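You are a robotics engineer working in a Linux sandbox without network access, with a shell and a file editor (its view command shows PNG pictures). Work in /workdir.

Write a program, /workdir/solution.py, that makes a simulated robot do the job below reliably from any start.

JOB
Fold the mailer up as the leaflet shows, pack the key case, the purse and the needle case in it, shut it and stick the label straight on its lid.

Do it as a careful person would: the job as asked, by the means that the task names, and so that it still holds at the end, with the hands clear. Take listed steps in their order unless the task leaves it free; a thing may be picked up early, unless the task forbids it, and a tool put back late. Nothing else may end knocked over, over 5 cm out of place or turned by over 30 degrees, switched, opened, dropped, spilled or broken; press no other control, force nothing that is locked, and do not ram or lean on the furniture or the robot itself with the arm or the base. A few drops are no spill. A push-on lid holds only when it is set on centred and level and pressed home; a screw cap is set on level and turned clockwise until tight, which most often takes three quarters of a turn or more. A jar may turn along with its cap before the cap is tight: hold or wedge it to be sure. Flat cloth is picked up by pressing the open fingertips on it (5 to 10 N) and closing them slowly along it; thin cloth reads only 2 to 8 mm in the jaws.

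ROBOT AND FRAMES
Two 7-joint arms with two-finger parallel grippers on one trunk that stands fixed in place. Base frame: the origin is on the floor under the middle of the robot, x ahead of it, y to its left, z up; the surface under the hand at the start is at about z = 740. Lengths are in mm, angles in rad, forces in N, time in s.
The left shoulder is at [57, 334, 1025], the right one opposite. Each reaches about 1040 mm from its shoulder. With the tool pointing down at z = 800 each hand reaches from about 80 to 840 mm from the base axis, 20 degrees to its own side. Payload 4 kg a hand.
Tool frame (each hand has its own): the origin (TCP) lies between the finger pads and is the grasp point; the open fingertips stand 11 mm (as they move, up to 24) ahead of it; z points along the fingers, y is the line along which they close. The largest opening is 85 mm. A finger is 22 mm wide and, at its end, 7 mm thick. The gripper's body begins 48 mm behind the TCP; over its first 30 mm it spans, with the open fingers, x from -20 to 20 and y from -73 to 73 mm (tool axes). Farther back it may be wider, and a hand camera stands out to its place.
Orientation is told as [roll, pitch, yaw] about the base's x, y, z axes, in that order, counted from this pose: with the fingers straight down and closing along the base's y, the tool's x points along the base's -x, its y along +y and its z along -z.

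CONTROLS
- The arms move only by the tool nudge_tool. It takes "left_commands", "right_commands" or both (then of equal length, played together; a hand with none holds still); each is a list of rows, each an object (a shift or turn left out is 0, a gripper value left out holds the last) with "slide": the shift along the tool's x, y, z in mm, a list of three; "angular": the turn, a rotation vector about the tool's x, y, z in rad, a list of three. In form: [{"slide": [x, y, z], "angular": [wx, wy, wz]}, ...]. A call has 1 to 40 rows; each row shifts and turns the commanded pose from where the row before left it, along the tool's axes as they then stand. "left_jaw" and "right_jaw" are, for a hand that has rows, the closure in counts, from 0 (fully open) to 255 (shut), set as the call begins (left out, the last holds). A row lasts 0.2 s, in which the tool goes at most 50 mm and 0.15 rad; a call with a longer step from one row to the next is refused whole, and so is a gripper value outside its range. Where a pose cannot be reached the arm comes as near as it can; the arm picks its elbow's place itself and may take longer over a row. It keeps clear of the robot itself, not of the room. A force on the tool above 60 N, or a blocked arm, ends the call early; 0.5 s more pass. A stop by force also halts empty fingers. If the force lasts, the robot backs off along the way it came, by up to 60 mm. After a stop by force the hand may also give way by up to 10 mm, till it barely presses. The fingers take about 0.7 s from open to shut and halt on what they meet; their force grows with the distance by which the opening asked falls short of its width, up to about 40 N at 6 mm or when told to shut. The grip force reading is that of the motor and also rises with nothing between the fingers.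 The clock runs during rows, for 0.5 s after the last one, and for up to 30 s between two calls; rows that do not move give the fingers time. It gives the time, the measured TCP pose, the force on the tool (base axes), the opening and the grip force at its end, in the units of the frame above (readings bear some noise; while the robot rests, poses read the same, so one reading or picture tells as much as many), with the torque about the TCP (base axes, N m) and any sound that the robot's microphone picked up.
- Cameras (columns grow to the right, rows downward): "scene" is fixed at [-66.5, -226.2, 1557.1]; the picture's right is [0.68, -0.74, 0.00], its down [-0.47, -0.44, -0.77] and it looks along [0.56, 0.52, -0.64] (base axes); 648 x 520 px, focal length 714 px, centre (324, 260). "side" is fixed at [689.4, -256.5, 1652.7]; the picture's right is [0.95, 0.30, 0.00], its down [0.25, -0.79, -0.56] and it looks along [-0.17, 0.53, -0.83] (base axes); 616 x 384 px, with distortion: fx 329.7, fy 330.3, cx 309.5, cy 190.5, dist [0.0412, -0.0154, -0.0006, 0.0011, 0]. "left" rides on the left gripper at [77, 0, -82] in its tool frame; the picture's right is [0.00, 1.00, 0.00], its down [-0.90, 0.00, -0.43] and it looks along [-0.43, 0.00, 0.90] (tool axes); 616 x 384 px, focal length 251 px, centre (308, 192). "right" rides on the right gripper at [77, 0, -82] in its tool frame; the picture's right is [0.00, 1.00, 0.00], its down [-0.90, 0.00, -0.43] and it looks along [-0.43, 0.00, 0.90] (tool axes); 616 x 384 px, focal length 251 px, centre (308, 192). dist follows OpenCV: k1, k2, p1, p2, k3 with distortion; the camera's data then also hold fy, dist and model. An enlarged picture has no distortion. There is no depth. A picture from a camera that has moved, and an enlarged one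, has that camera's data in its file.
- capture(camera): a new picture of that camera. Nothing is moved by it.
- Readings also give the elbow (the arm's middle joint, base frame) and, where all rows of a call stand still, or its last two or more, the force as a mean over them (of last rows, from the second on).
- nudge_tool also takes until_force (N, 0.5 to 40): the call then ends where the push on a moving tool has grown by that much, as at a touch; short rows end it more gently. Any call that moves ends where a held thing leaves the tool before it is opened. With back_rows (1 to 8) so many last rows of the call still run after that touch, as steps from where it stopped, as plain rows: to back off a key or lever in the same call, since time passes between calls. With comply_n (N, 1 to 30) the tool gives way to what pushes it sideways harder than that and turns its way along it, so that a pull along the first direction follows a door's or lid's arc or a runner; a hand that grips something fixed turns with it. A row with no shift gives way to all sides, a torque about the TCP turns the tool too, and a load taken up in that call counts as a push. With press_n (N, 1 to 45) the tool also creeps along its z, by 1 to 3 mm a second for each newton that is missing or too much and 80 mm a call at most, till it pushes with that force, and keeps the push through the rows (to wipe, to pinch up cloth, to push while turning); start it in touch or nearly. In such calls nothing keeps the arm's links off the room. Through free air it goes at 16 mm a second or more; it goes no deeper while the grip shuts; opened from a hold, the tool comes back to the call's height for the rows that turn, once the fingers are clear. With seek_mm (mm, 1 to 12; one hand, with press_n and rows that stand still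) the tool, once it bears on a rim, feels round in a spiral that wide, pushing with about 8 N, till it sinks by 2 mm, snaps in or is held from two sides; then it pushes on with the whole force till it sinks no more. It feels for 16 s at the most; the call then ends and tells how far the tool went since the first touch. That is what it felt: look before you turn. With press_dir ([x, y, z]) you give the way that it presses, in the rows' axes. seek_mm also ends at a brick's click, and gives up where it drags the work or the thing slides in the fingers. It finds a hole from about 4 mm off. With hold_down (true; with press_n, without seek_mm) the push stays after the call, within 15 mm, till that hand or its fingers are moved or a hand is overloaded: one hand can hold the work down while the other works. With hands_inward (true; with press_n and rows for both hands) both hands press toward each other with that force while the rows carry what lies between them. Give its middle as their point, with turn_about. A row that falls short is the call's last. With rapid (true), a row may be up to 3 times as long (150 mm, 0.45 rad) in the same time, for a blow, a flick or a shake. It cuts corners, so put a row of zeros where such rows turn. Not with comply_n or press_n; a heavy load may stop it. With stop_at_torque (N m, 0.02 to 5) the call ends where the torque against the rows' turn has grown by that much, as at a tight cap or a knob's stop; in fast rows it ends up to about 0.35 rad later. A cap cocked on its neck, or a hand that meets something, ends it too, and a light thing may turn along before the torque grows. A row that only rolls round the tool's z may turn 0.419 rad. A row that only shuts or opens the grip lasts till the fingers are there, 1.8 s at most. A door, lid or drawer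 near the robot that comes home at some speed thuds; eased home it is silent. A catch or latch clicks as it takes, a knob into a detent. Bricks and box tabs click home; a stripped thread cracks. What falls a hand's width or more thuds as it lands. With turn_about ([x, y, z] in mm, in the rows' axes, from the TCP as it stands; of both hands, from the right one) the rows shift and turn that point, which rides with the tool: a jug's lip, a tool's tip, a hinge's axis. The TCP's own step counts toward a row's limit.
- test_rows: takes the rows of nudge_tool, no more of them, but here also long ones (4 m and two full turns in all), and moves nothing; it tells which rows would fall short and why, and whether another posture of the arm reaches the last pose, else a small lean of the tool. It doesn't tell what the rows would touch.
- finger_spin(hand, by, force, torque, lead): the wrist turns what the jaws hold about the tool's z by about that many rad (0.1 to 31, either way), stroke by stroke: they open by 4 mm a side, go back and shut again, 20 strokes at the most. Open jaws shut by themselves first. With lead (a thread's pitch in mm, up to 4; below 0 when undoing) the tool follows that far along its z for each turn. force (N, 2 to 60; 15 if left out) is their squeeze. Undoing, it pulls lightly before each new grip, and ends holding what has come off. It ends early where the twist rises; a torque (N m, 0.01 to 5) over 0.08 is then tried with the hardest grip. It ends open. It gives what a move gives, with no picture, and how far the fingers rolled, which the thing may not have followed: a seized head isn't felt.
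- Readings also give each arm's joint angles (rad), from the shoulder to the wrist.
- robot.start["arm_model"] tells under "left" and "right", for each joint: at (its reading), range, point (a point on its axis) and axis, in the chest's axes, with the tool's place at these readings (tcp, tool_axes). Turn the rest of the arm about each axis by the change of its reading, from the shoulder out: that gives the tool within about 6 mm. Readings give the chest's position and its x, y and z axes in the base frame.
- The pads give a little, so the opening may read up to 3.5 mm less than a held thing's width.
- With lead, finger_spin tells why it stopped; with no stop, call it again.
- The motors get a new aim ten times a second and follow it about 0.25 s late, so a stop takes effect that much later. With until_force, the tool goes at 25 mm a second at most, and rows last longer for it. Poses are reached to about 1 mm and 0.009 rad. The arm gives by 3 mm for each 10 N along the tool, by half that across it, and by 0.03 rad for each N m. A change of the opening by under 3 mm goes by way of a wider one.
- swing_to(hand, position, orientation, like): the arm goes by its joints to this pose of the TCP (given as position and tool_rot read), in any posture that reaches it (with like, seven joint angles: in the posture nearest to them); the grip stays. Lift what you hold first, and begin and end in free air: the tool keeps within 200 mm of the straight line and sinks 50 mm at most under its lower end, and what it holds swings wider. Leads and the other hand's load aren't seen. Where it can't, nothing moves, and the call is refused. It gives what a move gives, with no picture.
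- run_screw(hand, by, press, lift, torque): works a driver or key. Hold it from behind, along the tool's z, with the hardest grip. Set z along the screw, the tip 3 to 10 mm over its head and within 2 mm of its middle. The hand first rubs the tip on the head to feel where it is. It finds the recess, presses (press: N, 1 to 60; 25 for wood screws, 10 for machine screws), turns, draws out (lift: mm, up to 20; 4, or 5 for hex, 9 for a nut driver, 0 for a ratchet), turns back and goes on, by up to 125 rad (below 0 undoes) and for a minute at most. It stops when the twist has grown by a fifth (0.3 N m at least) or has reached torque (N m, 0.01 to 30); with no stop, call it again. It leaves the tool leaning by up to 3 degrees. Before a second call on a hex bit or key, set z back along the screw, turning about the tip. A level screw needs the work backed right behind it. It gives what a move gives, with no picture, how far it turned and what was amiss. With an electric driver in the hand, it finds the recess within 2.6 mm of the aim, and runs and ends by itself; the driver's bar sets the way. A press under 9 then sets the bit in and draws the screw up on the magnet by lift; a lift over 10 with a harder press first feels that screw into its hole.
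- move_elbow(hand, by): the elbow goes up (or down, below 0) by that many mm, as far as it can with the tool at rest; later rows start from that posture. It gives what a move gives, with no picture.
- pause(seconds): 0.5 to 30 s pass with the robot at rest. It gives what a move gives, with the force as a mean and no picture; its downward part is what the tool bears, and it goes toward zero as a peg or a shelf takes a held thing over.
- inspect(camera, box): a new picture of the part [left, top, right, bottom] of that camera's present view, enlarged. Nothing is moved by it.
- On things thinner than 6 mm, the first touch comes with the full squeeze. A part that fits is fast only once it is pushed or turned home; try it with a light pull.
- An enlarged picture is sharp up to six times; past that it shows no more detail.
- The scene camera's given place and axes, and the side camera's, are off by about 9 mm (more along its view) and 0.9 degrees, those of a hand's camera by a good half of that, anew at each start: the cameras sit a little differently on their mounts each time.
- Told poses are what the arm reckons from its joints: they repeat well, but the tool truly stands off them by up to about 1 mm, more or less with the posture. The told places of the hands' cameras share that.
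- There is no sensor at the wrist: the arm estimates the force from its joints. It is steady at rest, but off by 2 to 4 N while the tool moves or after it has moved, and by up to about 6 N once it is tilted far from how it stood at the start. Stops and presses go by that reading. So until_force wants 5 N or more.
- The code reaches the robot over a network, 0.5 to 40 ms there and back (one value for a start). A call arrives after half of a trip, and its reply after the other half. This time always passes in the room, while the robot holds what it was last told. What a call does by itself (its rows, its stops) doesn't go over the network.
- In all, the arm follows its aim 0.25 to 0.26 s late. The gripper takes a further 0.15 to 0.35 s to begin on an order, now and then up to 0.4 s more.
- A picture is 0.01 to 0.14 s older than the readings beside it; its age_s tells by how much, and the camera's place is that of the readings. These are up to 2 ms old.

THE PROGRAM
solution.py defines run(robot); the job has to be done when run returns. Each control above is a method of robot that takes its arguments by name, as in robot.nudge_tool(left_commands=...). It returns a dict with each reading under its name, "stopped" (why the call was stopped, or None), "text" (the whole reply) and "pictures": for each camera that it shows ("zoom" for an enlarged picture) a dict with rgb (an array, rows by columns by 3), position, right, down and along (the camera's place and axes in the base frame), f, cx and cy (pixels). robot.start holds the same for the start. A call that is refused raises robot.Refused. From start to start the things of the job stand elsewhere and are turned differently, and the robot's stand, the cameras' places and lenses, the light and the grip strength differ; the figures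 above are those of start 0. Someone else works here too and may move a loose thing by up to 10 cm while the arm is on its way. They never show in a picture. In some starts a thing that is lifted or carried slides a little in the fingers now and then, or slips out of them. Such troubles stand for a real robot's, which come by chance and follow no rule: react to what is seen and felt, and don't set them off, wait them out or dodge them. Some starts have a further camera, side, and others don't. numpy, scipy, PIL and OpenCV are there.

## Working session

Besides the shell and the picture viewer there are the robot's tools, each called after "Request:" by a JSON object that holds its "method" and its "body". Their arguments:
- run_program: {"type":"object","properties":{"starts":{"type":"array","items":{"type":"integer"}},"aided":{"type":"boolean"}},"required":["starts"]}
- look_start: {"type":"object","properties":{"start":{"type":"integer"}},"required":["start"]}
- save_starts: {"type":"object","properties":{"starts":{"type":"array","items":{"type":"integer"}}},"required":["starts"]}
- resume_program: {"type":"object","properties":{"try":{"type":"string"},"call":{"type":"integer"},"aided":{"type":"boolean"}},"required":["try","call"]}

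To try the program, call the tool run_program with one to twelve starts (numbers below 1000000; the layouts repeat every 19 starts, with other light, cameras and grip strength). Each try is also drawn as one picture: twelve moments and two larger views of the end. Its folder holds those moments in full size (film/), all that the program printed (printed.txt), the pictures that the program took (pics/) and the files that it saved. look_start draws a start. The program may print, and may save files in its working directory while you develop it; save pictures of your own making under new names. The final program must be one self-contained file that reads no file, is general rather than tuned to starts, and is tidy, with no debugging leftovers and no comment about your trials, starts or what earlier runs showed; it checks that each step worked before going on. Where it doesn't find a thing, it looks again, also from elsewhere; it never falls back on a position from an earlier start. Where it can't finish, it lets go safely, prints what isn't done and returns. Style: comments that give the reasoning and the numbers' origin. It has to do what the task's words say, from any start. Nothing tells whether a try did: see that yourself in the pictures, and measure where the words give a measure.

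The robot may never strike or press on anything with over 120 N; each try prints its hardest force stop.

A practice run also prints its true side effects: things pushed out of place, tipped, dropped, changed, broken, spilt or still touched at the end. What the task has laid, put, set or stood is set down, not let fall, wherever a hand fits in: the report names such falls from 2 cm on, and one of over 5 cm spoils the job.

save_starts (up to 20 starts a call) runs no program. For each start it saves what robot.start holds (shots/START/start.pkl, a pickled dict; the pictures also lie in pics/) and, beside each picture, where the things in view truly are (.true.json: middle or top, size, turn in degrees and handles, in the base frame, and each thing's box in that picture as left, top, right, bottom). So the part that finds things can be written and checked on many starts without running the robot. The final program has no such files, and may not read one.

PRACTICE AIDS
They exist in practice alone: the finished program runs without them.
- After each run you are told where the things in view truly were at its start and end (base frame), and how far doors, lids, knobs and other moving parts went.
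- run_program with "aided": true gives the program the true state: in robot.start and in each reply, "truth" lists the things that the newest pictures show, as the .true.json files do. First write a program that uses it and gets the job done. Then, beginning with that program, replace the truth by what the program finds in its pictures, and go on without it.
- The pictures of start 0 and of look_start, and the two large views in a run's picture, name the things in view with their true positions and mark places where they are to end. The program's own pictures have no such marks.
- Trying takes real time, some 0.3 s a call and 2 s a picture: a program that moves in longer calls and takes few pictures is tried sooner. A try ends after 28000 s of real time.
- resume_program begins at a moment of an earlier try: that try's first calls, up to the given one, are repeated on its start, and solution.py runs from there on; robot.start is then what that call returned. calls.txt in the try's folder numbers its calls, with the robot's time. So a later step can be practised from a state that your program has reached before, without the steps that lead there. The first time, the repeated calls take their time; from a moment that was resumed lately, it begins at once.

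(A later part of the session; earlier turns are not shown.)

```bash
cd /workdir && cat src/c_vision.py src/d_plan.py
```

```text
# ---------------------------------------------------------------------------- seeing

# A hand's camera in tool axes: its place, and its right, down and viewing directions as columns.
CAMERA_AT, CAMERA_AXES = vec(77, 0, -82), np.array([[0, -0.903, -0.43], [1, 0, 0], [0, -0.43, 0.903]])
CELL = 4.0            # maps of the table have cells of this size; rows go with y, columns with x
GRID = np.stack(np.meshgrid(np.arange(120, 1080, CELL), np.arange(-480, 960, CELL)), -1)


def ramp(value, low, high):
    return np.clip((value - low) / (high - low), 0, 1)


def disc(radius):
    return cv2.getStructuringElement(cv2.MORPH_ELLIPSE, (2 * radius + 1,) * 2)


class Camera:
    """What has been learnt about a hand camera: how it sits on its mount, and the table's colour in it."""

    def __init__(self):
        self.mount = np.zeros(6)      # shift in mm and turn in degrees, in its own axes
        self.table = None


class View:
    """A picture. Colours are logarithms less the table's, which cancels the cast and most shading."""

    def __init__(self, picture, camera, opening):
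        self.camera, self.f, self.middle = camera, picture['f'], vec(picture['cx'], picture['cy']) - 0.5
        self.told = vec(*picture['position']), np.array([picture[k] for k in ('right', 'down', 'along')], float).T
        red, green, blue = np.moveaxis(np.log(picture['rgb'].astype(np.float32) + 8), -1, 0)
        colours = np.dstack([(red + green + blue) / 3, red - blue, green - (red + blue) / 2])
        colours = cv2.GaussianBlur(colours, (0, 0), 0.7)
        self.shown = self.beside_fingers(colours.shape[:2], opening)
        if camera.table is None:
            # Table and card fill most of the work area, and the table is the cooler of the two.
            area = (np.abs(GRID - (600, 300)) < (200, 330)).all(-1) & (self.from_above(self.shown, 0) > 0.99)
            sample = self.from_above(colours, 0)[area]
            camera.table = np.median(sample[sample[:, 1] < np.percentile(sample[:, 1], 45)], 0)
        self.colours = colours - camera.table
        self.light, self.warm, self.green = np.moveaxis(self.colours, -1, 0)

    def beside_fingers(self, shape, opening):
        """1 where the camera's own fingers and their links are not in the picture."""
        shown, y, z = np.ones(shape, np.uint8), opening / 2, TIP - shortening(opening)
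        for s in (-1, 1):
            for half, outline in ((11, [(y, z), (y + 13, z), (y + 13, z - 45), (y, z - 45)]),
                                  (15, [(y, z - 38), (y + 30, z - 42), (66, -62), (66, -80), (0, -80), (0, -52)])):
                corners = np.array([(x, s * a, b) for x in (-half, half) for a, b in outline])
                local = (corners - CAMERA_AT) @ CAMERA_AXES
                pixels = self.pixels(self.told[0] + local @ self.told[1].T)
                cv2.fillConvexPoly(shown, cv2.convexHull(np.int32(pixels)), 0)
        return np.float32(cv2.erode(shown, disc(6 if self.camera.mount.any() else 16)))

    def eye(self):
        return self.told[0] + self.told[1] @ self.camera.mount[:3]

    def pixels(self, points):
        local = (points - self.eye()) @ (self.told[1] @ turn(np.radians(self.camera.mount[3:])))
        return self.middle + self.f * local[..., :2] / np.maximum(local[..., 2:], 1e-3)

    def sample(self, image, pixels):
        return cv2.remap(np.float32(image), np.float32(np.clip(pixels, -1e4, 1e4)), None, cv2.INTER_LINEAR)

    def from_above(self, image, height, grid=GRID):
        """The image laid out on a level plane so high over the table."""
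        return self.sample(image, self.pixels(np.dstack([grid, np.full(grid.shape[:2], TABLE + height)])))

    def across(self, points, across, reach):
        """Colours on short lines across edges, a pixel apart, with the lines' directions in the picture."""
        at = self.pixels(points)
        normal = self.pixels(points + across) - at
        normal /= np.linalg.norm(normal, axis=1, keepdims=True) + 1e-9
        lines = at[:, None] + np.arange(-reach, reach + 1)[:, None] * normal[:, None]
        return self.sample(self.colours, lines), self.sample(self.shown, lines) > 0.99, normal


def is_card(colours):
    # Card is 0.55 warmer than the table; red leather is as warm, but lacks 0.3 of green.
    return ramp(colours[..., 1], 0.18, 0.38) * ramp(colours[..., 2], -0.2, -0.1)


def is_item(name, colours):
    """1 on the red key case, the green purse or the blue needle case: half way from the table's colour to its."""
    warm, green = colours[..., 1], colours[..., 2]
    return {'key case': np.minimum(ramp(-green, 0.06, 0.18), ramp(warm, 0.2, 0.4)),
            'purse': ramp(green, 0.1, 0.22),
            'needle case': ramp(-warm, 0.16, 0.32)}[name]


def mosaic(views, measure, height, grid=GRID):
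    """The mean of a measure over all views, as a map, and where any of them shows it."""
    total = sum(view.from_above(measure(view.colours) * view.shown, height, grid) for view in views)
    count = sum(view.from_above(view.shown, height, grid) for view in views)
    return total / np.maximum(count, 0.5), count > 0.5


def stamp(outlines, yaw, radius, cell=CELL):
    """Outlines, turned by yaw, filled on a square whose middle is their origin."""
    half = int(radius / cell)
    image = np.zeros((2 * half + 1,) * 2, np.uint8)
    for outline in outlines:
        cv2.fillPoly(image, [np.int32((np.array(outline) @ turn_z(yaw)[:2, :2].T / cell + half) * 16)], 1, shift=4)
    return image


def best_match(image, pattern, yaws, height=0.0, grid=GRID):
    """The place where pattern(yaw) fits the map best, and how well."""
    best = -np.inf, None
    for yaw in yaws:
        scores = cv2.filter2D(np.float32(image), -1, np.float32(pattern(yaw)), borderType=cv2.BORDER_CONSTANT)
        row, column = np.unravel_index(scores.argmax(), scores.shape)
        if scores[row, column] > best[0]:
            best = scores[row, column], Place(*grid[row, column], yaw, TABLE + height)
    return best


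def against_ring(inside, width):
    """A pattern that gives the mean inside a shape less the mean on a ring round it."""
    ring = cv2.dilate(inside, disc(width)) - inside
    return inside / inside.sum() - ring / ring.sum()


def strongest(response):
    """For each line, the offset of its strongest response, to a part of a pixel, and that response."""
    reach = response.shape[1] // 2
    rows = np.arange(len(response))
    best = 1 + (response - 0.15 * (np.arange(-reach, reach + 1) / reach) ** 2)[:, 1:-1].argmax(1)
    before, peak, after = (response[rows, best + k] for k in (-1, 0, 1))
    part = np.clip((after - before) / np.maximum(2 * (2 * peak - before - after), 1e-3), -0.5, 0.5)
    return best - reach + part, peak


def settle(numbers, spread, apply, project, match, reaches):
    """Adjusts a model's numbers till its edges lie on those in the pictures (robust least squares).

    apply(numbers) sets the model, project() gives its points' pixels, and match(reach) gives for the
    points in sight their numbers, their edges' normals, how far off the real edges lie, and weights.
    """
    first, spread = np.array(numbers, float), np.asarray(spread, float)
    numbers = first.copy()
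    for reach in reaches:
        apply(numbers)
        index, normal, miss, weight = match(reach)
        base, slopes = project()[index], []
        for step in 0.01 * np.eye(len(numbers)):
            apply(numbers + step)
            slopes.append(dot(project()[index] - base, normal) / 0.01)
        slopes, change = np.array(slopes), np.zeros(len(numbers))
        for scale in np.geomspace(reach / 2, 0.7, 6):
            weighted = slopes * weight / (1 + ((change @ slopes - miss) / scale) ** 2) ** 2
            change = np.linalg.solve(weighted @ slopes.T + np.diag(spread ** -2.0),
                                     weighted @ miss + (first - numbers) / spread ** 2)
        numbers += change
    apply(numbers)


def card_edges(mailer, view, reach):
    """How well an edge of card shows at each offset across each of the mailer's edges in sight."""
    index, shift, across, on_card = mailer.seen_edges(view.eye())
    colours, shown, normal = view.across(mailer.rim()[index] + shift, across, reach + 2)
    inside, outside = (colours[:, :-4] + colours[:, 1:-3]) / 2, (colours[:, 3:-1] + colours[:, 4:]) / 2
    shown = shown[:, :-4] & shown[:, 4:]
    step = np.where(on_card[:, None], np.abs(inside - outside)[..., 0] / 0.35 * is_card(outside),
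                    (inside - outside)[..., 1] / 0.45)
    return index, normal, np.tanh(np.maximum(step, 0)) * is_card(colours[:, :-4]) * shown, colours, shown, on_card


def fit_mailer(mailer, views, loose, cameras=(), reaches=(8, 5, 3, 2)):
    """Fits the mailer to the pictures. `loose` is {'place' or a crease: how far off it may be}."""
    creases = [name for name in loose if name != 'place']

    def apply(numbers):
        mailer.centre[:2], mailer.yaw = numbers[:2], numbers[2]
        mailer.angles.update(zip(creases, numbers[3:]))
        for camera, mount in zip(cameras, numbers[3 + len(creases):].reshape(-1, 6)):
            camera.mount = mount.copy()

    def match(reach):
        parts = []
        for k, view in enumerate(views):
            index, normal, response, _, _, on_card = card_edges(mailer, view, reach + 1)
            miss, strength = strongest(response)
            parts.append((index + k * len(RIM_PANEL), normal, miss, ramp(strength, 0.25, 0.6) * np.where(on_card, 0.3, 1)))
        return [np.concatenate(part) for part in zip(*parts)]

    place = loose.get('place', 0.01)
    # The mounts are told to be off by about 5 mm and half a degree.
    settle(np.r_[mailer.centre[:2], mailer.yaw, [mailer.angles[name] for name in creases],
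                 np.ravel([camera.mount for camera in cameras])],
           [place, place, place / 2] + [loose[name] for name in creases] + [3, 3, 6, 0.4, 0.4, 0.4] * len(cameras),
           apply, lambda: np.vstack([view.pixels(mailer.rim()) for view in views]), match, reaches)


def agreement(mailer, view, reach=2):
    """Each edge that shows where the model has it counts for it; a missing one, or table instead of card, against."""
    index, _, response, colours, shown, on_card = card_edges(mailer, view, reach)
    inside = colours[:, 0]
    missing = is_card(inside) * np.where(on_card, 0.3, 0.5)
    table = (1 - ramp(inside[:, 1], 0.1, 0.25)) * ramp(inside[:, 0], -1.2, -0.8)
    return np.sum((response.max(1) - missing - table) * shown.all(1))


def fit_crease(mailer, views, name, low, high, loose):
    """Finds how far a crease is folded, anywhere from low to high, while the `loose` parts give a little."""
    before = mailer.centre.copy(), mailer.yaw, dict(mailer.angles)

    def trial(angle):
        mailer.centre, mailer.yaw, mailer.angles = before[0].copy(), before[1], {**before[2], name: angle}
    angles, scores = np.arange(low, high + 1, 2.0), []
    for angle in angles:
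        trial(angle)
        scores.append(sum(agreement(mailer, view, 4) for view in views))
    scores, found = np.array(scores), []
    for _ in range(3):
        angle = angles[scores.argmax()]
        scores[np.abs(angles - angle) < 7] = -np.inf
        trial(angle)
        fit_mailer(mailer, views, {**loose, name: 4}, reaches=(6, 4, 2))
        found.append((sum(agreement(mailer, view) for view in views), mailer.centre, mailer.yaw, mailer.angles))
    _, mailer.centre, mailer.yaw, mailer.angles = max(found, key=lambda fit: fit[0])
    return mailer.angles[name]


def find_blank(views):
    """The flat blank, wherever it lies in the views, or None."""
    card, seen = mosaic(views, is_card, CARD)
    score, place = best_match((card - 0.5) * seen, lambda yaw: against_ring(stamp(BLANK, yaw, 350), 5),
                              range(-180, 180, 3))
    if score < 0.45:
        return None
    mailer = Mailer(*place.centre[:2], place.yaw)
    fit_mailer(mailer, views, {'place': 20})
    mailer.score = score
    return mailer


def find_item(name, views, grid=GRID):
    """Where an item lies on the table, or None: the patch of its colour that has its size."""
    cell = grid[0, 1, 0] - grid[0, 0, 0]
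    colour, _ = mosaic(views, lambda colours: is_item(name, colours), ITEMS[name][2], grid)
    colour = cv2.morphologyEx(colour, cv2.MORPH_CLOSE, disc(int(6 / cell)))      # bridges stitching and zip
    pattern = lambda yaw: against_ring(stamp([item_outline(name)], yaw, 75, cell), int(np.ceil(9 / cell)))
    score, place = best_match(colour, pattern, range(-90, 90, 10), 0, grid)
    score, place = best_match(colour, pattern, place.yaw + np.arange(-8, 9, 2), 0, grid)
    place.score = score
    return place if score > 0.4 else None


def find_label(views, grid=GRID):
    """The label on its feeder, or None: a white square with the dark feeder behind and beside it."""
    cell = grid[0, 1, 0] - grid[0, 0, 0]
    light, seen = mosaic(views, lambda colours: np.clip(colours[..., 0], -0.5, 0.4), LABEL_HEIGHT, grid)
    light = cv2.morphologyEx(light, cv2.MORPH_CLOSE, disc(int(5 / cell)))      # wipes out the print

    def pattern(yaw):
        label = stamp([LABEL], yaw, 120, cell)
        feeder = stamp([FEEDER], yaw, 120, cell) & ~label
        return (against_ring(label, int(12 / cell)) + label / label.sum() - feeder / feeder.sum()) / 2
    score, place = best_match(light, pattern, range(-180, 180, 6), LABEL_HEIGHT, grid)
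    place.score = score
    return place if score > 0.3 else None


def fit_label(place, views, loose=10.0, slack=0.01):
    """Fits a level label's outline to the pictures; gives the share of its edge that shows there."""
    rim, outward = along_outline(LABEL, 3)

    glare = [0.0]      # white paper looks a little larger than it is

    def apply(numbers):
        place.centre, place.yaw, glare[0] = numbers[:3].copy(), numbers[3], numbers[4]

    def outline():
        return place.point(rim + glare[0] * outward)

    def match(reach):
        parts = []
        for k, view in enumerate(views):
            colours, shown, normal = view.across(outline(), place.way(outward), reach + 2)
            # Paper is brighter than all round it. Undoing the logarithm keeps blur from shifting the edge.
            light = np.exp(colours[..., 0])
            step = (light[:, :-2] - light[:, 2:]) / light.max(1, keepdims=True) * shown[:, :-2] * shown[:, 2:]
            miss, strength = strongest(step * 2.5)
            parts.append((np.arange(len(rim)) + k * len(rim), normal, miss, ramp(strength, 0.1, 0.3)))
        return [np.concatenate(part) for part in zip(*parts)]

    settle(np.r_[place.centre, place.yaw, 0], [loose, loose, slack, loose, 1], apply,
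           lambda: np.vstack([view.pixels(outline()) for view in views]), match, (10, 6, 3, 2))
    _, _, miss, weight = match(3)
    return np.mean(weight * (np.abs(miss) < 1.5))


def bare_table(view):
    """1 where the picture shows the bare table: large, smooth patches of its colour."""
    soft = cv2.GaussianBlur(view.colours, (0, 0), 1.0)
    slope = np.hypot(*np.gradient(soft, axis=(0, 1))).max(-1)
    even = (slope < 0.03) & (np.abs(soft[..., 1]) < 0.18) & (np.abs(soft[..., 2]) < 0.07) & (soft[..., 0] > -1)
    count, patches = cv2.connectedComponents(np.uint8(even & (view.shown > 0)), connectivity=4)
    size = np.bincount(patches.ravel(), minlength=count)
    light, warm = (np.bincount(patches.ravel(), part.ravel(), count) / np.maximum(size, 1)
                   for part in (view.light, view.warm))
    good = (size > 1500) & (np.abs(light) < 0.4) & (warm < 0.08)
    good[0] = False
    return cv2.dilate(cv2.morphologyEx(np.uint8(good[patches]), cv2.MORPH_CLOSE, disc(2)), disc(2))


def obstacles(views, mailer, items, label):
    """The cells taken by things that stay where they are, and the x of the table's near edge.

    A cell is free if some camera saw the table, the blank or an item there.
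    """
    free = np.max([view.from_above(bare_table(view), 0) for view in views], 0) > 0.5
    edge = GRID[0, np.argmax(free[np.abs(GRID[:, 0, 1] - 300) < 450].mean(0) > 0.15), 0] - 4
    loose = covered(mailer, BLANK)
    for name, item in items.items():
        loose |= covered(item, [item_outline(name, 15)])
    free |= cv2.dilate(np.uint8(loose), disc(3)) > 0
    free |= GRID[..., 0] < edge + 16      # the table's edging and the air before it
    blocked = cv2.morphologyEx(np.uint8(~free), cv2.MORPH_OPEN, disc(3)) > 0      # slivers are shadows
    return blocked & ~covered(label, [FEEDER_ROOM]), edge


def covered(place, outlines):
    """The cells of the map under outlines given in a place's frame."""
    cells = np.zeros(GRID.shape[:2], np.uint8)
    for outline in outlines:
        corners = place.point([(u, v, 0) for u, v in outline])[:, :2]
        cv2.fillPoly(cells, [np.int32((corners - GRID[0, 0]) / CELL * 16)], 1, shift=4)
    return cells > 0


def grid_round(point, radius, cell):
    steps = np.arange(-radius, radius, cell)
    return np.stack(np.meshgrid(point[0] + steps, point[1] + steps), -1)


# ---------------------------------------------------------------------------- planning

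def filling(*outlines):
    """Points 8 mm apart that fill the outlines."""
    cells = stamp(outlines, 0, 480, 8)
    v, u = (np.array(np.nonzero(cells)) - len(cells) // 2) * 8.0
    return np.c_[u, v, 0 * u]


# What the hands sweep round the mailer while they fold it, worked out from the poses below and the
# gripper's shape: LOW is under 30 mm (the items' height), MID under 85 (the feeder's), HIGH under 130.
FLAT = filling(*BLANK)
LOW = filling(*BLANK, rectangle(-255, 255, -120, 118), rectangle(0, 328, -24, 24), rectangle(-22, 22, 0, 352))
MID = filling(rectangle(-320, 298, -200, 120), [(130, 120), (275, 120), (235, 192), (130, 192)],
              rectangle(0, 382, -24, 24), rectangle(-70, 82, 0, 358))
HIGH = filling(rectangle(-360, 402, -60, 100), rectangle(0, 322, -210, 212), rectangle(-22, 22, 0, 422))
# The same for the left wall, and for the folded box with a finger on its right wall.
LEFT_WALL = filling(rectangle(-328, 0, -24, 24), rectangle(-255, 0, -70, 70), rectangle(-170, 105, -130, 110))
BOX = filling(rectangle(-105, 115, -68, 68))


def distances(cells):
    """For each cell of the map, the mm to the nearest of the given ones; below 0 inside them."""
    cells = np.uint8(cells)
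    return CELL * (cv2.distanceTransform(1 - cells, cv2.DIST_L2, 5) - cv2.distanceTransform(cells, cv2.DIST_L2, 5))


def gap(field, place, points):
    """The least value of a map under points given in a place's frame."""
    cells = np.int32((place.point(points)[:, :2] - GRID[0, 0]) / CELL + 0.5)
    return field[np.clip(cells[:, 1], 0, len(field) - 1), np.clip(cells[:, 0], 0, field.shape[1] - 1)].min()


def crowding(field, place, points, margin=15):
    """A cost that is 0 with the margin kept, and 1 with 8 mm of it lost."""
    return (max(0.0, margin - gap(field, place, points)) / 8) ** 2


def item_fields(items):
    return {name: distances(covered(item, [item_outline(name)])) for name, item in items.items()}


class Room:
    """Chooses places and paths on the table that keep clear of what has to stay where it is."""

    def __init__(self, blocked, edge, label):
        self.edge, self.blocked = edge, blocked
        self.feeder = distances(covered(label, [FEEDER, LABEL]))
        self.others = distances(blocked)
        self.solid = np.minimum(self.feeder, self.others)

    def places(self, items):
        """Where to fold the mailer, where to pack it and where to shut it.

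        The ranges are those in which the arms reach every pose. The heights of the other things
        are not known, so the higher a hand passes over one, the less that counts.
        """
        fields = item_fields(items).values()
        nearest = np.clip(self.edge + 55, 435, 470)      # the bottom has to lie on the table

        def cost(place):
            x, y, _ = place.centre
            return (((x - 455) / 18) ** 2 + ((y - 275) / 45) ** 2 + ((place.yaw + 92) / 8) ** 2
                    + 2 * crowding(self.solid, place, LOW) + crowding(self.feeder, place, MID, 8)
                    + 0.1 * crowding(self.others, place, MID, 8) + 0.04 * crowding(self.others, place, HIGH, 8)
                    + 0.7 * sum(gap(field, place, LOW) < 20 for field in fields))
        folding = min((Place(x, y, yaw) for x in np.arange(nearest, max(466, nearest + 1), 6)
                       for y in range(225, 351, 6) for yaw in range(-106, -89, 4)), key=cost)
        # The right hand has to reach the wing, 6 mm beyond and 129 mm to the right of the box's middle.
        packing = min((Place(x, y, folding.yaw) for x in range(480, 521, 5) for y in range(200, 291, 5)
                       if np.hypot(x + 6, y + 201) < 685),
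                      key=lambda place: (np.sum((place.centre[:2] - (510, 235)) ** 2) / 30 ** 2
                                         + crowding(self.solid, place, LEFT_WALL) + crowding(self.others, place, HIGH[HIGH[:, 0] < 0])))
        # To lower the lid the hands lean toward the robot, which the elbows allow only 600 mm out.
        shutting = min((Place(600, y, folding.yaw) for y in range(200, 321, 5)),
                       key=lambda place: ((place.centre[1] - 235) / 40) ** 2 + crowding(self.solid, place, BOX, 25))
        return folding, packing, shutting

    def drag_path(self, start, goal, items):
        """Places for the blank from start to goal: straight or bowed, turning early or late."""
        fields = item_fields(items).values()
        angle = wrap(goal.yaw - start.yaw)
        count = 2 + int(max(abs(angle) / 5, np.linalg.norm(goal.centre - start.centre) / 20))
        parts = np.linspace(0, 1, count + 1)[1:]

        def path(bow, lead):
            return [Place(*(start.centre + part * (goal.centre - start.centre))[:2] + np.sin(np.pi * part) * bow,
                          start.yaw + angle * (part + lead * part * (1 - part))) for part in parts]

        def cost(shape):
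            places = path(*shape)
            return (np.sum(shape[0] ** 2) / 60 ** 2 + shape[1] ** 2 / 2
                    + max(crowding(self.solid, place, FLAT[::3], 20) for place in places)
                    + (max(0.0, max(self.edge + 55, 340) - min(place.centre[0] for place in places)) / 8) ** 2
                    + 0.7 * sum(min(gap(field, place, FLAT[::3]) for place in places) < 20 for field in fields))
        steps = range(-80, 81, 20)
        return path(*min(((vec(x, y), lead) for x in steps for y in steps for lead in (-0.8, 0, 0.8)), key=cost))

    def spot_for(self, name, items, sweeps, blank):
        """Where an item should go if it lies under one of the sweeps, (place, points) each; else None."""
        item, swept = items[name], np.zeros(self.blocked.shape, bool)
        for place, points in sweeps:
            cells = np.int32((place.point(points)[:, :2] - GRID[0, 0]) / CELL + 0.5)
            swept[tuple(np.clip(cells[:, ::-1], 0, np.array(swept.shape) - 1).T)] = True
        swept, body = distances(swept), filling(item_outline(name))
        if gap(swept, item, body) >= 15:
            return None
        others = np.min([field for other, field in item_fields(items).items() if other != name], 0)
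        swept = np.minimum(swept, distances(covered(blank, BLANK)))
        # Beside it the open fingers need 25 mm, and the hand above them 70 from anything tall.
        return min((Place(x, y, item.yaw) for x in np.arange(max(self.edge + 70, 380), 720, 15) for y in range(500, 780, 15)),
                   key=lambda spot: (np.sum((spot.centre - item.centre) ** 2) / 150 ** 2 + crowding(swept, spot, body, 35)
                                     + crowding(others, spot, body, 40) + crowding(self.solid, spot, body, 70)))

    def label_heading(self, label, mailer):
        """The angle to the label's side from which the right hand has the most room to take it."""
        box = distances(covered(mailer, [rectangle(-100, 100, -65, 65)]))
        fingers, wrist = filling(rectangle(-25, 25, -150, 0)), filling(rectangle(-45, 45, -280, -150))

        def cost(askew):
            hand = Place(*label.point((-32, -33, 0))[:2], label.yaw + askew)
            # It comes most easily 15 degrees from the right, and at the lid its wrist must stay within reach.
            stretch = np.hypot(*(Place(*mailer.point((-12, -33, 0))[:2], mailer.yaw + askew).point((0, -290, 0))[:2]
                                 - SHOULDER['right']))
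            return (((hand.yaw + 75) / 40) ** 2 + ((askew + mailer.yaw + 75) / 25) ** 2 + max(0, stretch - 680)
                    + crowding(np.minimum(box, self.others), hand, fingers) + 0.1 * crowding(self.others, hand, wrist))
        return min(range(-20, 41, 5), key=cost)
```

```bash
cd /workdir && cat src/e_poses.py && sed -n 1,330p src/f_job.py
```

```text
# ---------------------------------------------------------------------------- poses, in the mailer's frame

def on_panel(angles, name, u, v, face=-1):
    """A point of a panel's outer face (or its middle, with face 0), and the way into the box from it."""
    axes, shift = panel_frames(angles)[name]
    return axes @ vec(u, v, face * CARD / 2) + shift, axes[:, 2]


def above(pose, z):
    """The pose, raised if need be so that no corner of the fingertips is below z."""
    return raised(pose, max(0.0, z - pose[2] - (TIP_CORNERS @ axes_of(pose).T)[:, 2].min()))


def backed(pose, distance):
    return pose - np.r_[distance * axes_of(pose)[:, 2], 0, 0, 0]


def leaning(sideways, forward, spin=90):
    axes = turn([0, np.radians(sideways), 0]) @ turn([np.radians(forward), 0, 0]) @ axes_of(vec(0, 0, 0, 0, 0, spin))
    return pose_from(np.zeros(3), axes, spin)[3:]


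def finger_at(point, opening, hold, toward):
    """The pose that has one open finger's tip at `point`: the one on the side `toward`."""
    axes = axes_of(np.r_[0, 0, 0, hold])
    side = np.sign(axes[:, 1] @ toward)
    return np.r_[point - axes @ vec(0, side * opening / 2, -shortening(opening)), hold]


def round_side_crease(s, radius, angle):
    return vec(s * (98.2 + radius * cosd(angle)), 0, CARD / 2 + radius * sind(angle))


def hook_path(s, steps):
    """The lower finger of a hand that leans out 45 degrees, as a hook under a side strip."""
    return [finger_at(round_side_crease(s, *step), 70, leaning(s * 45, 0), (s, 0, 0)) for step in steps]


def roll_pose(s, curl, opening):
    """The inner finger bears on the inner wall, curled so far past upright; the outer one backs the outer wall."""
    lean = np.interp(curl, (45, 90, 120, 155), (50, 30, 15, 0))
    crease = vec(98.2 - 6.8 * sind(curl / 2), 70.6 + 6.8 * cosd(curl / 2)) + 1.5 * vec(cosd(curl), sind(curl))
    u = 100.2 - opening * cosd(lean)
    z = crease[1] + (crease[0] - u) * cosd(curl) / sind(curl) if curl < 160 else 0
    return finger_at(vec(s * u, 0, max(z, 33)), opening, leaning(s * lean, np.interp(lean, (30, 50), (20, 8))), (-s, 0, 0))


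def lid_angles(back, tilt, **more):
    """The creases with the lid tilted so far from upright toward the front."""
    return {'back': back, 'lid': 90 - back + tilt, **more}


def wing_pose(side, back, tilt, fold):
    """Pinching a wing over its upper edge, 42 mm from its crease, with the camera inward."""
    s, name = SIDE[side], side + ' wing'
    axes, shift = panel_frames(lid_angles(back, tilt, **{name: fold}))[name]
    x, z = axes @ vec(-s, 0, 0), axes @ vec(0, -1, 0)
    tip = axes @ vec(s * (87 + 42), 130.2 + 84, 0) + shift
    return pose_from(tip - TIP * z, np.stack([x, np.cross(z, x), z], 1), 90)


def flap_pose(back, tilt, fold, by_edge):
    """Shut fingertips on the flap's edge, or on its face 51 mm from its crease."""
    angles = lid_angles(back, tilt, flap=fold)
    hold = (0, -np.interp(tilt + fold, (125, 165), (35, 18)), 90)
    if by_edge:
        return backed(np.r_[on_panel(angles, 'flap', -10, 311.5, 0)[0], hold], -1.5)
    return touching(*on_panel(angles, 'flap', -10, 249.6 + 51), hold, True)


SPAN = 62      # the opening with which one finger bears on the flap and the other on the lid


def tuck_pose(back, tilt, fold):
    reach = np.interp(tilt + fold, (125, 162, 178), (48, 43, 31))
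    point, _ = on_panel(lid_angles(back, tilt, flap=fold), 'flap', -15, 249.6 + reach)
    rise = (reach + CARD / 2 * np.tan(np.radians(fold / 2))) * sind(fold)
    lean = max(0.0, np.degrees(np.arcsin(rise / SPAN)) + tilt - 90)
    point = point + vec(0, np.interp(tilt + fold, (80, 100), (6.5, 0)), 0)
    return finger_at(point, SPAN, (0, -lean, 180), (0, -1, 0))


def lid_pose(back, tilt, reach, lean):
    """The rear finger on the lid, so far from its crease."""
    return finger_at(on_panel(lid_angles(back, tilt), 'lid', -15, 130.2 + reach)[0], SPAN, (0, -lean, 180), (0, 1, 0))


PITCH = 20.0      # the hand comes down to the label at this angle, to pass over what stands before the feeder


def label_pose(roll, askew):
    """In the label's frame: its left front corner pinched, and bent up by `roll` a third of the way in."""
    axes = turn_z(askew) @ turn([np.radians(-2), 0, 0]) @ np.array([[-1., 0, 0], [0, 0, 1], [0, 1, 0]]).T
    return swung(pose_from(vec(-32, -33, 0.8) - TIP * axes[:, 2], axes, 180), vec(0, -15.3, 0.5), (-roll, 0, 0))


def grip_pose(item):
    """Astride an item, leaning 25 degrees along it as in the box; of the two ways round, the easier to reach."""
    x, y = item.centre[:2]
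    base = SHOULDER['left'] - (x, y)
    bearing = np.degrees(np.arctan2(base[1], base[0])) % 360

    def strain(spin):
        # The wrist, 300 mm up the hand, is at ease 500 mm from the shoulder; the last joint
        # can't turn the camera to within 18 degrees of the arm's own base.
        wrist = base + 300 * sind(25) * vec(cosd(spin), sind(spin))
        return abs(np.hypot(*wrist) - 500) + (0 if bearing - 325 < spin < bearing - 35 else 1000)
    spin = min(wrap(item.yaw, 180) + vec(-180, 0, 180), key=strain)
    return vec(x, y, TABLE + 2, -25 * cosd(spin), -25 * sind(spin), spin)


# ---------------------------------------------------------------------------- the job

HOLD_IN = {'left': (-42, -5, 3, -15, 0, 180), 'right': (42, -5, 3, 15, 0, 0)}
CAMERA_FRONT = {'left': 258.0, 'right': 270.0}
SURVEY = [{'left': (400, 600, 1110, 0, 0, 180), 'right': (400, 30, 1110, 0, 0, 180)},
          {'left': (560, 520, 1110, -25, 0, 0), 'right': (560, -20, 1110, -25, 0, 0)}]
SURVEY_MORE = [{'left': (540, 560, 1090, 0, 0, 90), 'right': (480, -60, 1090, 0, 0, 90)},
               {'left': (450, 660, 1090, 0, 0, 0), 'right': (480, -100, 1090, 0, 0, -80)}]


class Job:
    def __init__(self, robot):
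        self.arms = Arms(robot)
        self.cameras = {hand: Camera() for hand in HANDS}
        self.mailer = self.label = self.room = self.packing = self.shutting = None
        self.items = {}
        self.holder = None      # the hand that pins the mailer down, and where it stood
        self.carried = None     # the item in the left hand

    # ------------------------------------------------------------ moving and looking

    def go(self, hand, path, opening=None, **options):
        self.both({hand: path}, jaws=None if opening is None else {hand: opening}, **options)

    def both(self, paths, **options):
        self.arms.go({hand: [self.mailer.out(p) for p in path] for hand, path in paths.items()}, **options)
        if self.holder:
            # If the holding hand gives way, the mailer goes with it.
            hand, was = self.holder
            self.holder = hand, self.arms.pose(hand)[:2]
            self.mailer.centre[:2] += self.holder[1] - was

    def where(self, hand):
        return self.mailer.into(self.arms.pose(hand))

    def view(self, hand):
        self.arms.wait(0.5)      # a picture is older than the camera's told place, so the arm has to rest
        picture = self.arms.note(self.arms.robot.capture(camera=hand))['pictures'][hand]
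        return View(picture, self.cameras[hand], self.arms.width(hand))

    def look(self, hand, place=2.0, **creases):
        fit_mailer(self.mailer, [self.view(hand)], {'place': place, **creases})

    def measure(self, hand, name, low, high, place=0.5, **creases):
        return fit_crease(self.mailer, [self.view(hand)], name, low, high, {'place': place, **creases})

    def hold(self, hand, pose, opening=0, newtons=32, over=130):
        pose = np.asarray(pose, float)
        self.go(hand, [raised(pose, over), raised(pose, 5)], opening)
        self.arms.press(hand, newtons, hold_down=True)
        self.holder = hand, self.arms.pose(hand)[:2]

    def let_go(self):
        hand, _ = self.holder
        self.holder = None
        self.arms.aim[hand] = self.arms.pose(hand)
        here = self.where(hand)
        self.go(hand, [raised(here, 25)], speed=60, wait=1)
        self.go(hand, [raised(here, max(25, 135 - here[2]))])

    def park(self, hand, spin=None):
        """Takes a hand out to its own side, where it is free to turn."""
        here = self.mailer.into(self.arms.aim[hand])
        place = vec(SIDE[hand] * 240, -10, 170, SIDE[hand] * 10, 0, here[5])
        turned = np.r_[place[:5], here[5] if spin is None else spin]
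        self.go(hand, [raised(here, max(0, 130 - here[2])), place], speed=240)
        if self.arms.flipped(hand):
            # A swing strays by up to 200 mm, so it is made above the upright lid.
            self.go(hand, [raised(place, 150)], speed=240)
            self.arms.swing(hand, self.mailer.out(raised(turned, 150)))
        self.go(hand, [turned], speed=240)

    # ------------------------------------------------------------ finding things and making room

    def survey(self):
        """Finds everything from above, and from the blank's outline how the cameras sit on the hands."""
        views = []
        for attempt in attempts('not everything was found on the table'):
            if attempt != 1:
                views = []
            for poses in SURVEY_MORE if attempt == 1 else SURVEY:
                self.arms.go({hand: [vec(*pose)] for hand, pose in poses.items()}, speed=240, jaws=dict(left=0, right=0))
                views += [self.view(hand) for hand in HANDS]
            self.mailer = find_blank(views)
            if self.mailer is None:
                continue
            fit_mailer(self.mailer, views, {'place': 20}, list(self.cameras.values()))
            self.items = {name: find_item(name, views) for name in ITEMS}
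            self.label = find_label(views)
            if self.label and all(self.items.values()):
                break
        self.room = Room(*obstacles(views, self.mailer, self.items, self.label), self.label)

    def make_room(self):
        """Drags the blank to where both arms reach all of it, and first moves items that lie in the way."""
        m = self.mailer
        goal, self.packing, self.shutting = self.room.places(self.items)
        self.arms.go({'right': [vec(450, -60, 1050, 0, 0, 0)]}, speed=240)
        for attempt in attempts('the blank could not be brought to a clear place', 14):
            self.find_blank_again()
            off = np.linalg.norm(m.centre - goal.centre), abs(wrap(m.yaw - goal.yaw))
            arrived = off[0] < 4 + attempt / 2 and off[1] < 2 + attempt / 6
            path = [] if arrived else self.room.drag_path(m, goal, self.items)
            sweeps = [(place, FLAT) for place in path] + [(goal, LOW), (self.packing, LEFT_WALL)]
            for name in ITEMS:
                spot = self.room.spot_for(name, self.items, sweeps, m)
                if spot:
                    self.move_item(name, spot)
                    break
            else:
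                if arrived:
                    return
                self.drag([place for place in path if abs(wrap(place.yaw - m.yaw)) < 45])

    def find_blank_again(self):
        m = self.mailer
        for lean, back in ((-25, 0), (0, 60)):
            self.arms.go({'left': [vec(min(m.centre[0] + 90 + back, 620), m.centre[1], TABLE + 270, lean, 0, 0)]},
                         speed=240, jaws={'left': 0})
            found = find_blank([self.view('left')])
            if found:
                m.centre, m.yaw = found.centre, found.yaw
                return
        raise Failed('the blank was lost from sight')

    def drag(self, path):
        """Open fingertips press on the bottom and steer it; the pads grip card better than card grips the table."""
        m, arms = self.mailer, self.arms
        spin = (m.yaw - path[-1].yaw) / 2
        pose = vec(0, 0, -8, 0, 0, spin - m.yaw)
        self.go('left', [raised(pose, 130), raised(pose, 6)], 85)
        arms.press('left', 18)
        pose = m.into(arms.aim['left'])
        arms.press('left', 18, path=[place.out(pose) for place in path], speed=60, spin_rate=15)
        arms.go({'left': [raised(arms.aim['left'], 25)]}, speed=60)
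        arms.go({'left': [raised(arms.aim['left'], 100)]})
        m.centre, m.yaw = path[-1].centre.copy(), path[-1].yaw

    # ------------------------------------------------------------ items

    def search(self, name):
        """Looks for an item from high above, from one place after another."""
        x, y = self.items[name].centre[:2]
        for x, y in ((np.clip(x, 450, 640), np.clip(y, 300, 640)), (480, 620), (640, 560), (520, 330)):
            here = self.arms.aim['left']
            self.arms.go({'left': [raised(here, max(0, TABLE + 130 - here[2])), vec(x, y, TABLE + 300, -25, 0, 0)]},
                         jaws={'left': 85})
            found = find_item(name, [self.view('left')], GRID[GRID[:, 0, 1] > 0])
            if found:
                self.items[name] = found
                return
        raise Failed(f'the {name} was not found')

    def pick(self, name):
        arms, width = self.arms, ITEMS[name][1]
        for _ in attempts(f'the {name} could not be picked up', 7):
            # The last look is from just above it, in case it has been moved meanwhile.
            was = self.items[name]
            grip = grip_pose(was)
            low = np.hypot(*(arms.aim['left'] - grip)[:2]) < 120
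            arms.go({'left': [raised(grip, 60 if low else 130), raised(grip, 60)]}, jaws={'left': 85})
            item = find_item(name, [self.view('left')], grid_round(was.centre, 130, 1.5))
            if item is None:
                self.search(name)
                continue
            self.items[name] = item
            if np.hypot(*(item.centre - was.centre)[:2]) > 15 or abs(wrap(item.yaw - was.yaw, 180)) > 15:
                continue
            spin = grip[5] + wrap(item.yaw - grip[5], 180)
            grip = vec(*item.centre[:2], grip[2], -25 * cosd(spin), -25 * sind(spin), spin)
            arms.go({'left': [raised(grip, 25)]}, jaws={'left': width + 20}, wait=1)
            if not arms.move({'left': [grip]}, speed=25, until_force=10):
                arms.go({'left': [grip]}, jaws={'left': width - 8}, wait=4)
                self.carried = name
                arms.go({'left': [raised(grip, 30)]}, speed=80)
                if self.still_holding():
                    return
            arms.go({'left': [raised(arms.aim['left'], 40)]}, speed=80, jaws={'left': width + 20})

    def still_holding(self):
        # The pads give by up to 3.5 mm; with nothing between them the jaws go on to 8 mm under the width.
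        if self.carried and abs(self.arms.width('left') - ITEMS[self.carried][1]) > 5:
            self.carried = None
        return self.carried is not None

    def set_down(self, pose):
        """Lowers the item until it bears on something, at most to `pose`, and opens."""
        arms, width = self.arms, ITEMS[self.carried][1]
        arms.move({'left': [pose]}, speed=20, until_force=6)
        arms.go({'left': [arms.pose('left')]}, jaws={'left': width + 14}, wait=3)
        self.carried = None

    def move_item(self, name, spot):
        arms = self.arms
        for _ in attempts(f'the {name} could not be moved out of the way'):
            self.pick(name)
            here = arms.aim['left']
            there = np.r_[spot.centre[:2], here[2:]]
            arms.go({'left': [there]}, speed=150)
            if self.still_holding():
                break
            self.search(name)
        arms.go({'left': [raised(there, -20)]}, speed=80)
        self.set_down(raised(there, -34))
        arms.go({'left': [raised(there, 100)]})
        self.items[name] = Place(*there[:2], there[5])

    def pack(self, name, level):
        """Lays an item in the middle of the box, on what is there; the open hand fits nowhere else."""
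        m, arms = self.mailer, self.arms
        hold = leaning(0, 25)      # away from the upright lid
        for _ in attempts(f'the {name} could not be packed'):
            self.pick(name)
            self.go('left', [raised(self.where('left'), 20), np.r_[-230, -20, 60, hold], np.r_[-170, -10, 120, hold]])
            if self.still_holding():
                break
            self.search(name)
        self.go('left', [np.r_[0, -6, 120, hold], np.r_[0, 2, 72, hold], np.r_[0, 6, level + 10, hold]], speed=150)
        self.set_down(m.out(np.r_[0, 6, level - 3, hold]))
        self.go('left', [np.r_[0, 2, 72, hold], np.r_[0, -6, 120, hold]], speed=150)
        self.go('left', [np.r_[0, -10, 130, hold]], 85, wait=2)
        self.look('left', back=2)
        self.go('left', [np.r_[-190, -10, 140, hold]])

    def pack_all(self):
        self.park('left')
        self.go('left', [np.r_[-60, -20, 190, leaning(0, 20)]], 85)
        self.look('left', back=3, lid=2)
        self.go('left', [np.r_[-190, -10, 140, leaning(0, 25)]])
        level = 5.0
        for name, (_, _, height) in ITEMS.items():
            self.pack(name, level)
            level += height

    # ------------------------------------------------------------ folding

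    def prise(self, hand, name, edge, inward, radius, hold, height=38):
        """Lifts a flat panel by friction: the fingers' side presses on its cut edge and rises round its crease."""
        m, arms = self.mailer, self.arms
        edge, inward = vec(*edge, 0), vec(*inward, 0)

        def at(z, bite):
            back = radius - np.sqrt(radius ** 2 - z ** 2)
            return touching(edge + (back + bite) * inward + vec(0, 0, z - 1), inward, hold, True)
        for attempt in attempts(f'the {name} panel would not lift', 4):
            self.go(hand, [raised(at(0, -7), 15), raised(at(0, -7), 4), at(0, -7)], speed=60, wait=2, loaded=True)
            idle = arms.force(hand)
            bite = 7.0 + attempt      # the arm gives about 1 mm to the newton sideways
            self.go(hand, [at(0, bite)], speed=30, wait=2, loaded=True)
            for rise in (np.arange(1, 13), np.arange(14, height + 1, 2)):
                push = (idle - arms.force(hand)) @ m.way(inward)
                bite += np.clip((13 - push) * 0.6, -1, 4)
                self.go(hand, [at(z, bite) for z in rise], speed=30, loaded=True)
            self.go(hand, [at(height, -5), raised(at(0, -12), height + 15)], speed=60)
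            if self.measure(hand, name, 0, 40, place=1.5) > 6:
                return

    def front_wall(self):
        hold, u = (0, 0, 90), -25

        def push(a):
            if a > 90:
                return touching(*on_panel({'front': a}, 'front', u, -61.4 - 57), hold)
            edge, _ = on_panel({'front': a}, 'front', u, -130.3)
            return touching(vec(u, edge[1] + 3, max(2, edge[2] - 20 + a / 12)), (0, 1, 0), hold)
        self.go('left', [(u - 60, -120, 200, *hold)], 0)
        self.hold('right', (0, 28, 7, 40, 0, 90))
        self.go('left', [(u, -130, 130, *hold)])
        self.look('left', place=4)
        self.prise('left', 'front', (u, -130.5), (0, 1), 69, hold)
        for attempt in attempts('the front wall would not stay up'):
            # A crease held for 8 s springs back to 0.65 of its fold beyond 12 degrees: 146 leaves 87.
            start, top = min(self.mailer.angles['front'], 60), 146 + 4 * attempt
            self.go('left', [push(start) - vec(0, 14, 0, 0, 0, 0)])
            self.go('left', [push(a) for a in np.r_[np.arange(start, top - 3, 6), top]], speed=50, loaded=True)
            self.arms.wait(8)
            self.go('left', [push(a) for a in (120, 100, 85, 70, 60)], speed=100)
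            self.go('left', [raised(self.where('left'), 100)])
            self.mailer.angles.update({'left front ear': -13, 'right front ear': -13})
            if self.measure('left', 'front', 20, 110, **{'left front ear': 6, 'right front ear': 6}) > 78:
                break
            self.go('left', [(u, -150, 100, *hold)])
        self.let_go()

    def raise_lid(self):
        """Pulls the back wall up by the flap: a push on the lid would bend the lid's crease instead."""
        m, arms = self.mailer, self.arms

        def hooked(fold, lead):
            v = 249.6 + 62 * cosd(fold) + 1.5 * sind(fold) - lead - 42.5
            return vec(0, v, max(6, 62 * sind(fold) - 14) - 11, 0, 0, 180)

        def pull(a):
            return vec(0, 61.4 + 189 * cosd(a), 38 + 189 * sind(a), 0, -max(0, a - 90) / 2, 180)
        self.go('right', [(130, 60, 135, 25, -28, 90)])
        self.go('left', [(-40, -60, 130, 0, 0, 90), (-30, 200, 110, 0, 0, 90), (0, 290, 100, 0, -5, 90)], 0)
        self.hold('right', (0, 155, 7, 25, -28, 90), over=30)
        self.look('left', place=4)
        self.go('left', [(0, 325, 30, 0, -5, 90)])
        self.prise('left', 'flap', (0, 311.5), (0, -1), 62, (0, -5, 90))
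        self.go('left', [(0, 290, 70, 0, 0, 90), (0, 275, 70, 0, 0, 180)], 85)
        fold = m.angles['flap']
        self.go('left', [raised(hooked(fold, -8), 30), hooked(fold, -8), hooked(fold, 4)], speed=50, loaded=True)
        self.go('left', [hooked(f, 4) for f in np.arange(fold, 66, 5)], speed=25, loaded=True)
        self.go('left', [(0, 250, 38, 0, 0, 180)], 0, speed=45, wait=4, loaded=True)
        if arms.width('left') < 1.2:
            raise Failed('the flap was not caught')
        self.let_go()
        self.park('right', 270)
        self.hold('right', (50, -20, 7, 45, -12, 270))
        self.go('left', [pull(a) for a in (*range(0, 101, 10), 108, 116)], speed=80, loaded=True)
        arms.wait(6)
        self.go('left', [pull(a) for a in (108, 100, 90, 80, 72)], speed=120, loaded=True)
        self.go('left', [pull(72)], 85, wait=3)
        self.go('left', [raised(pull(72), 40), (30, 255, 245, 0, -12, 90)])
        self.let_go()
        m.angles.update(lid=2, flap=10)
        if self.measure('left', 'back', 0, 90, place=2, lid=3, flap=5) < 40:
            raise Failed('the back wall did not come up')

    def back_wall(self):
        self.raise_lid()
        u = 30

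        def push(a):
            return touching(*on_panel({'back': a}, 'back', u, 61.4 + 55), (0, np.interp(a, (80, 135), (28, 6)), 90))
        self.park('right', 180)
        self.hold('right', (205, 10, -8, 25, 0, 180), 85)
```

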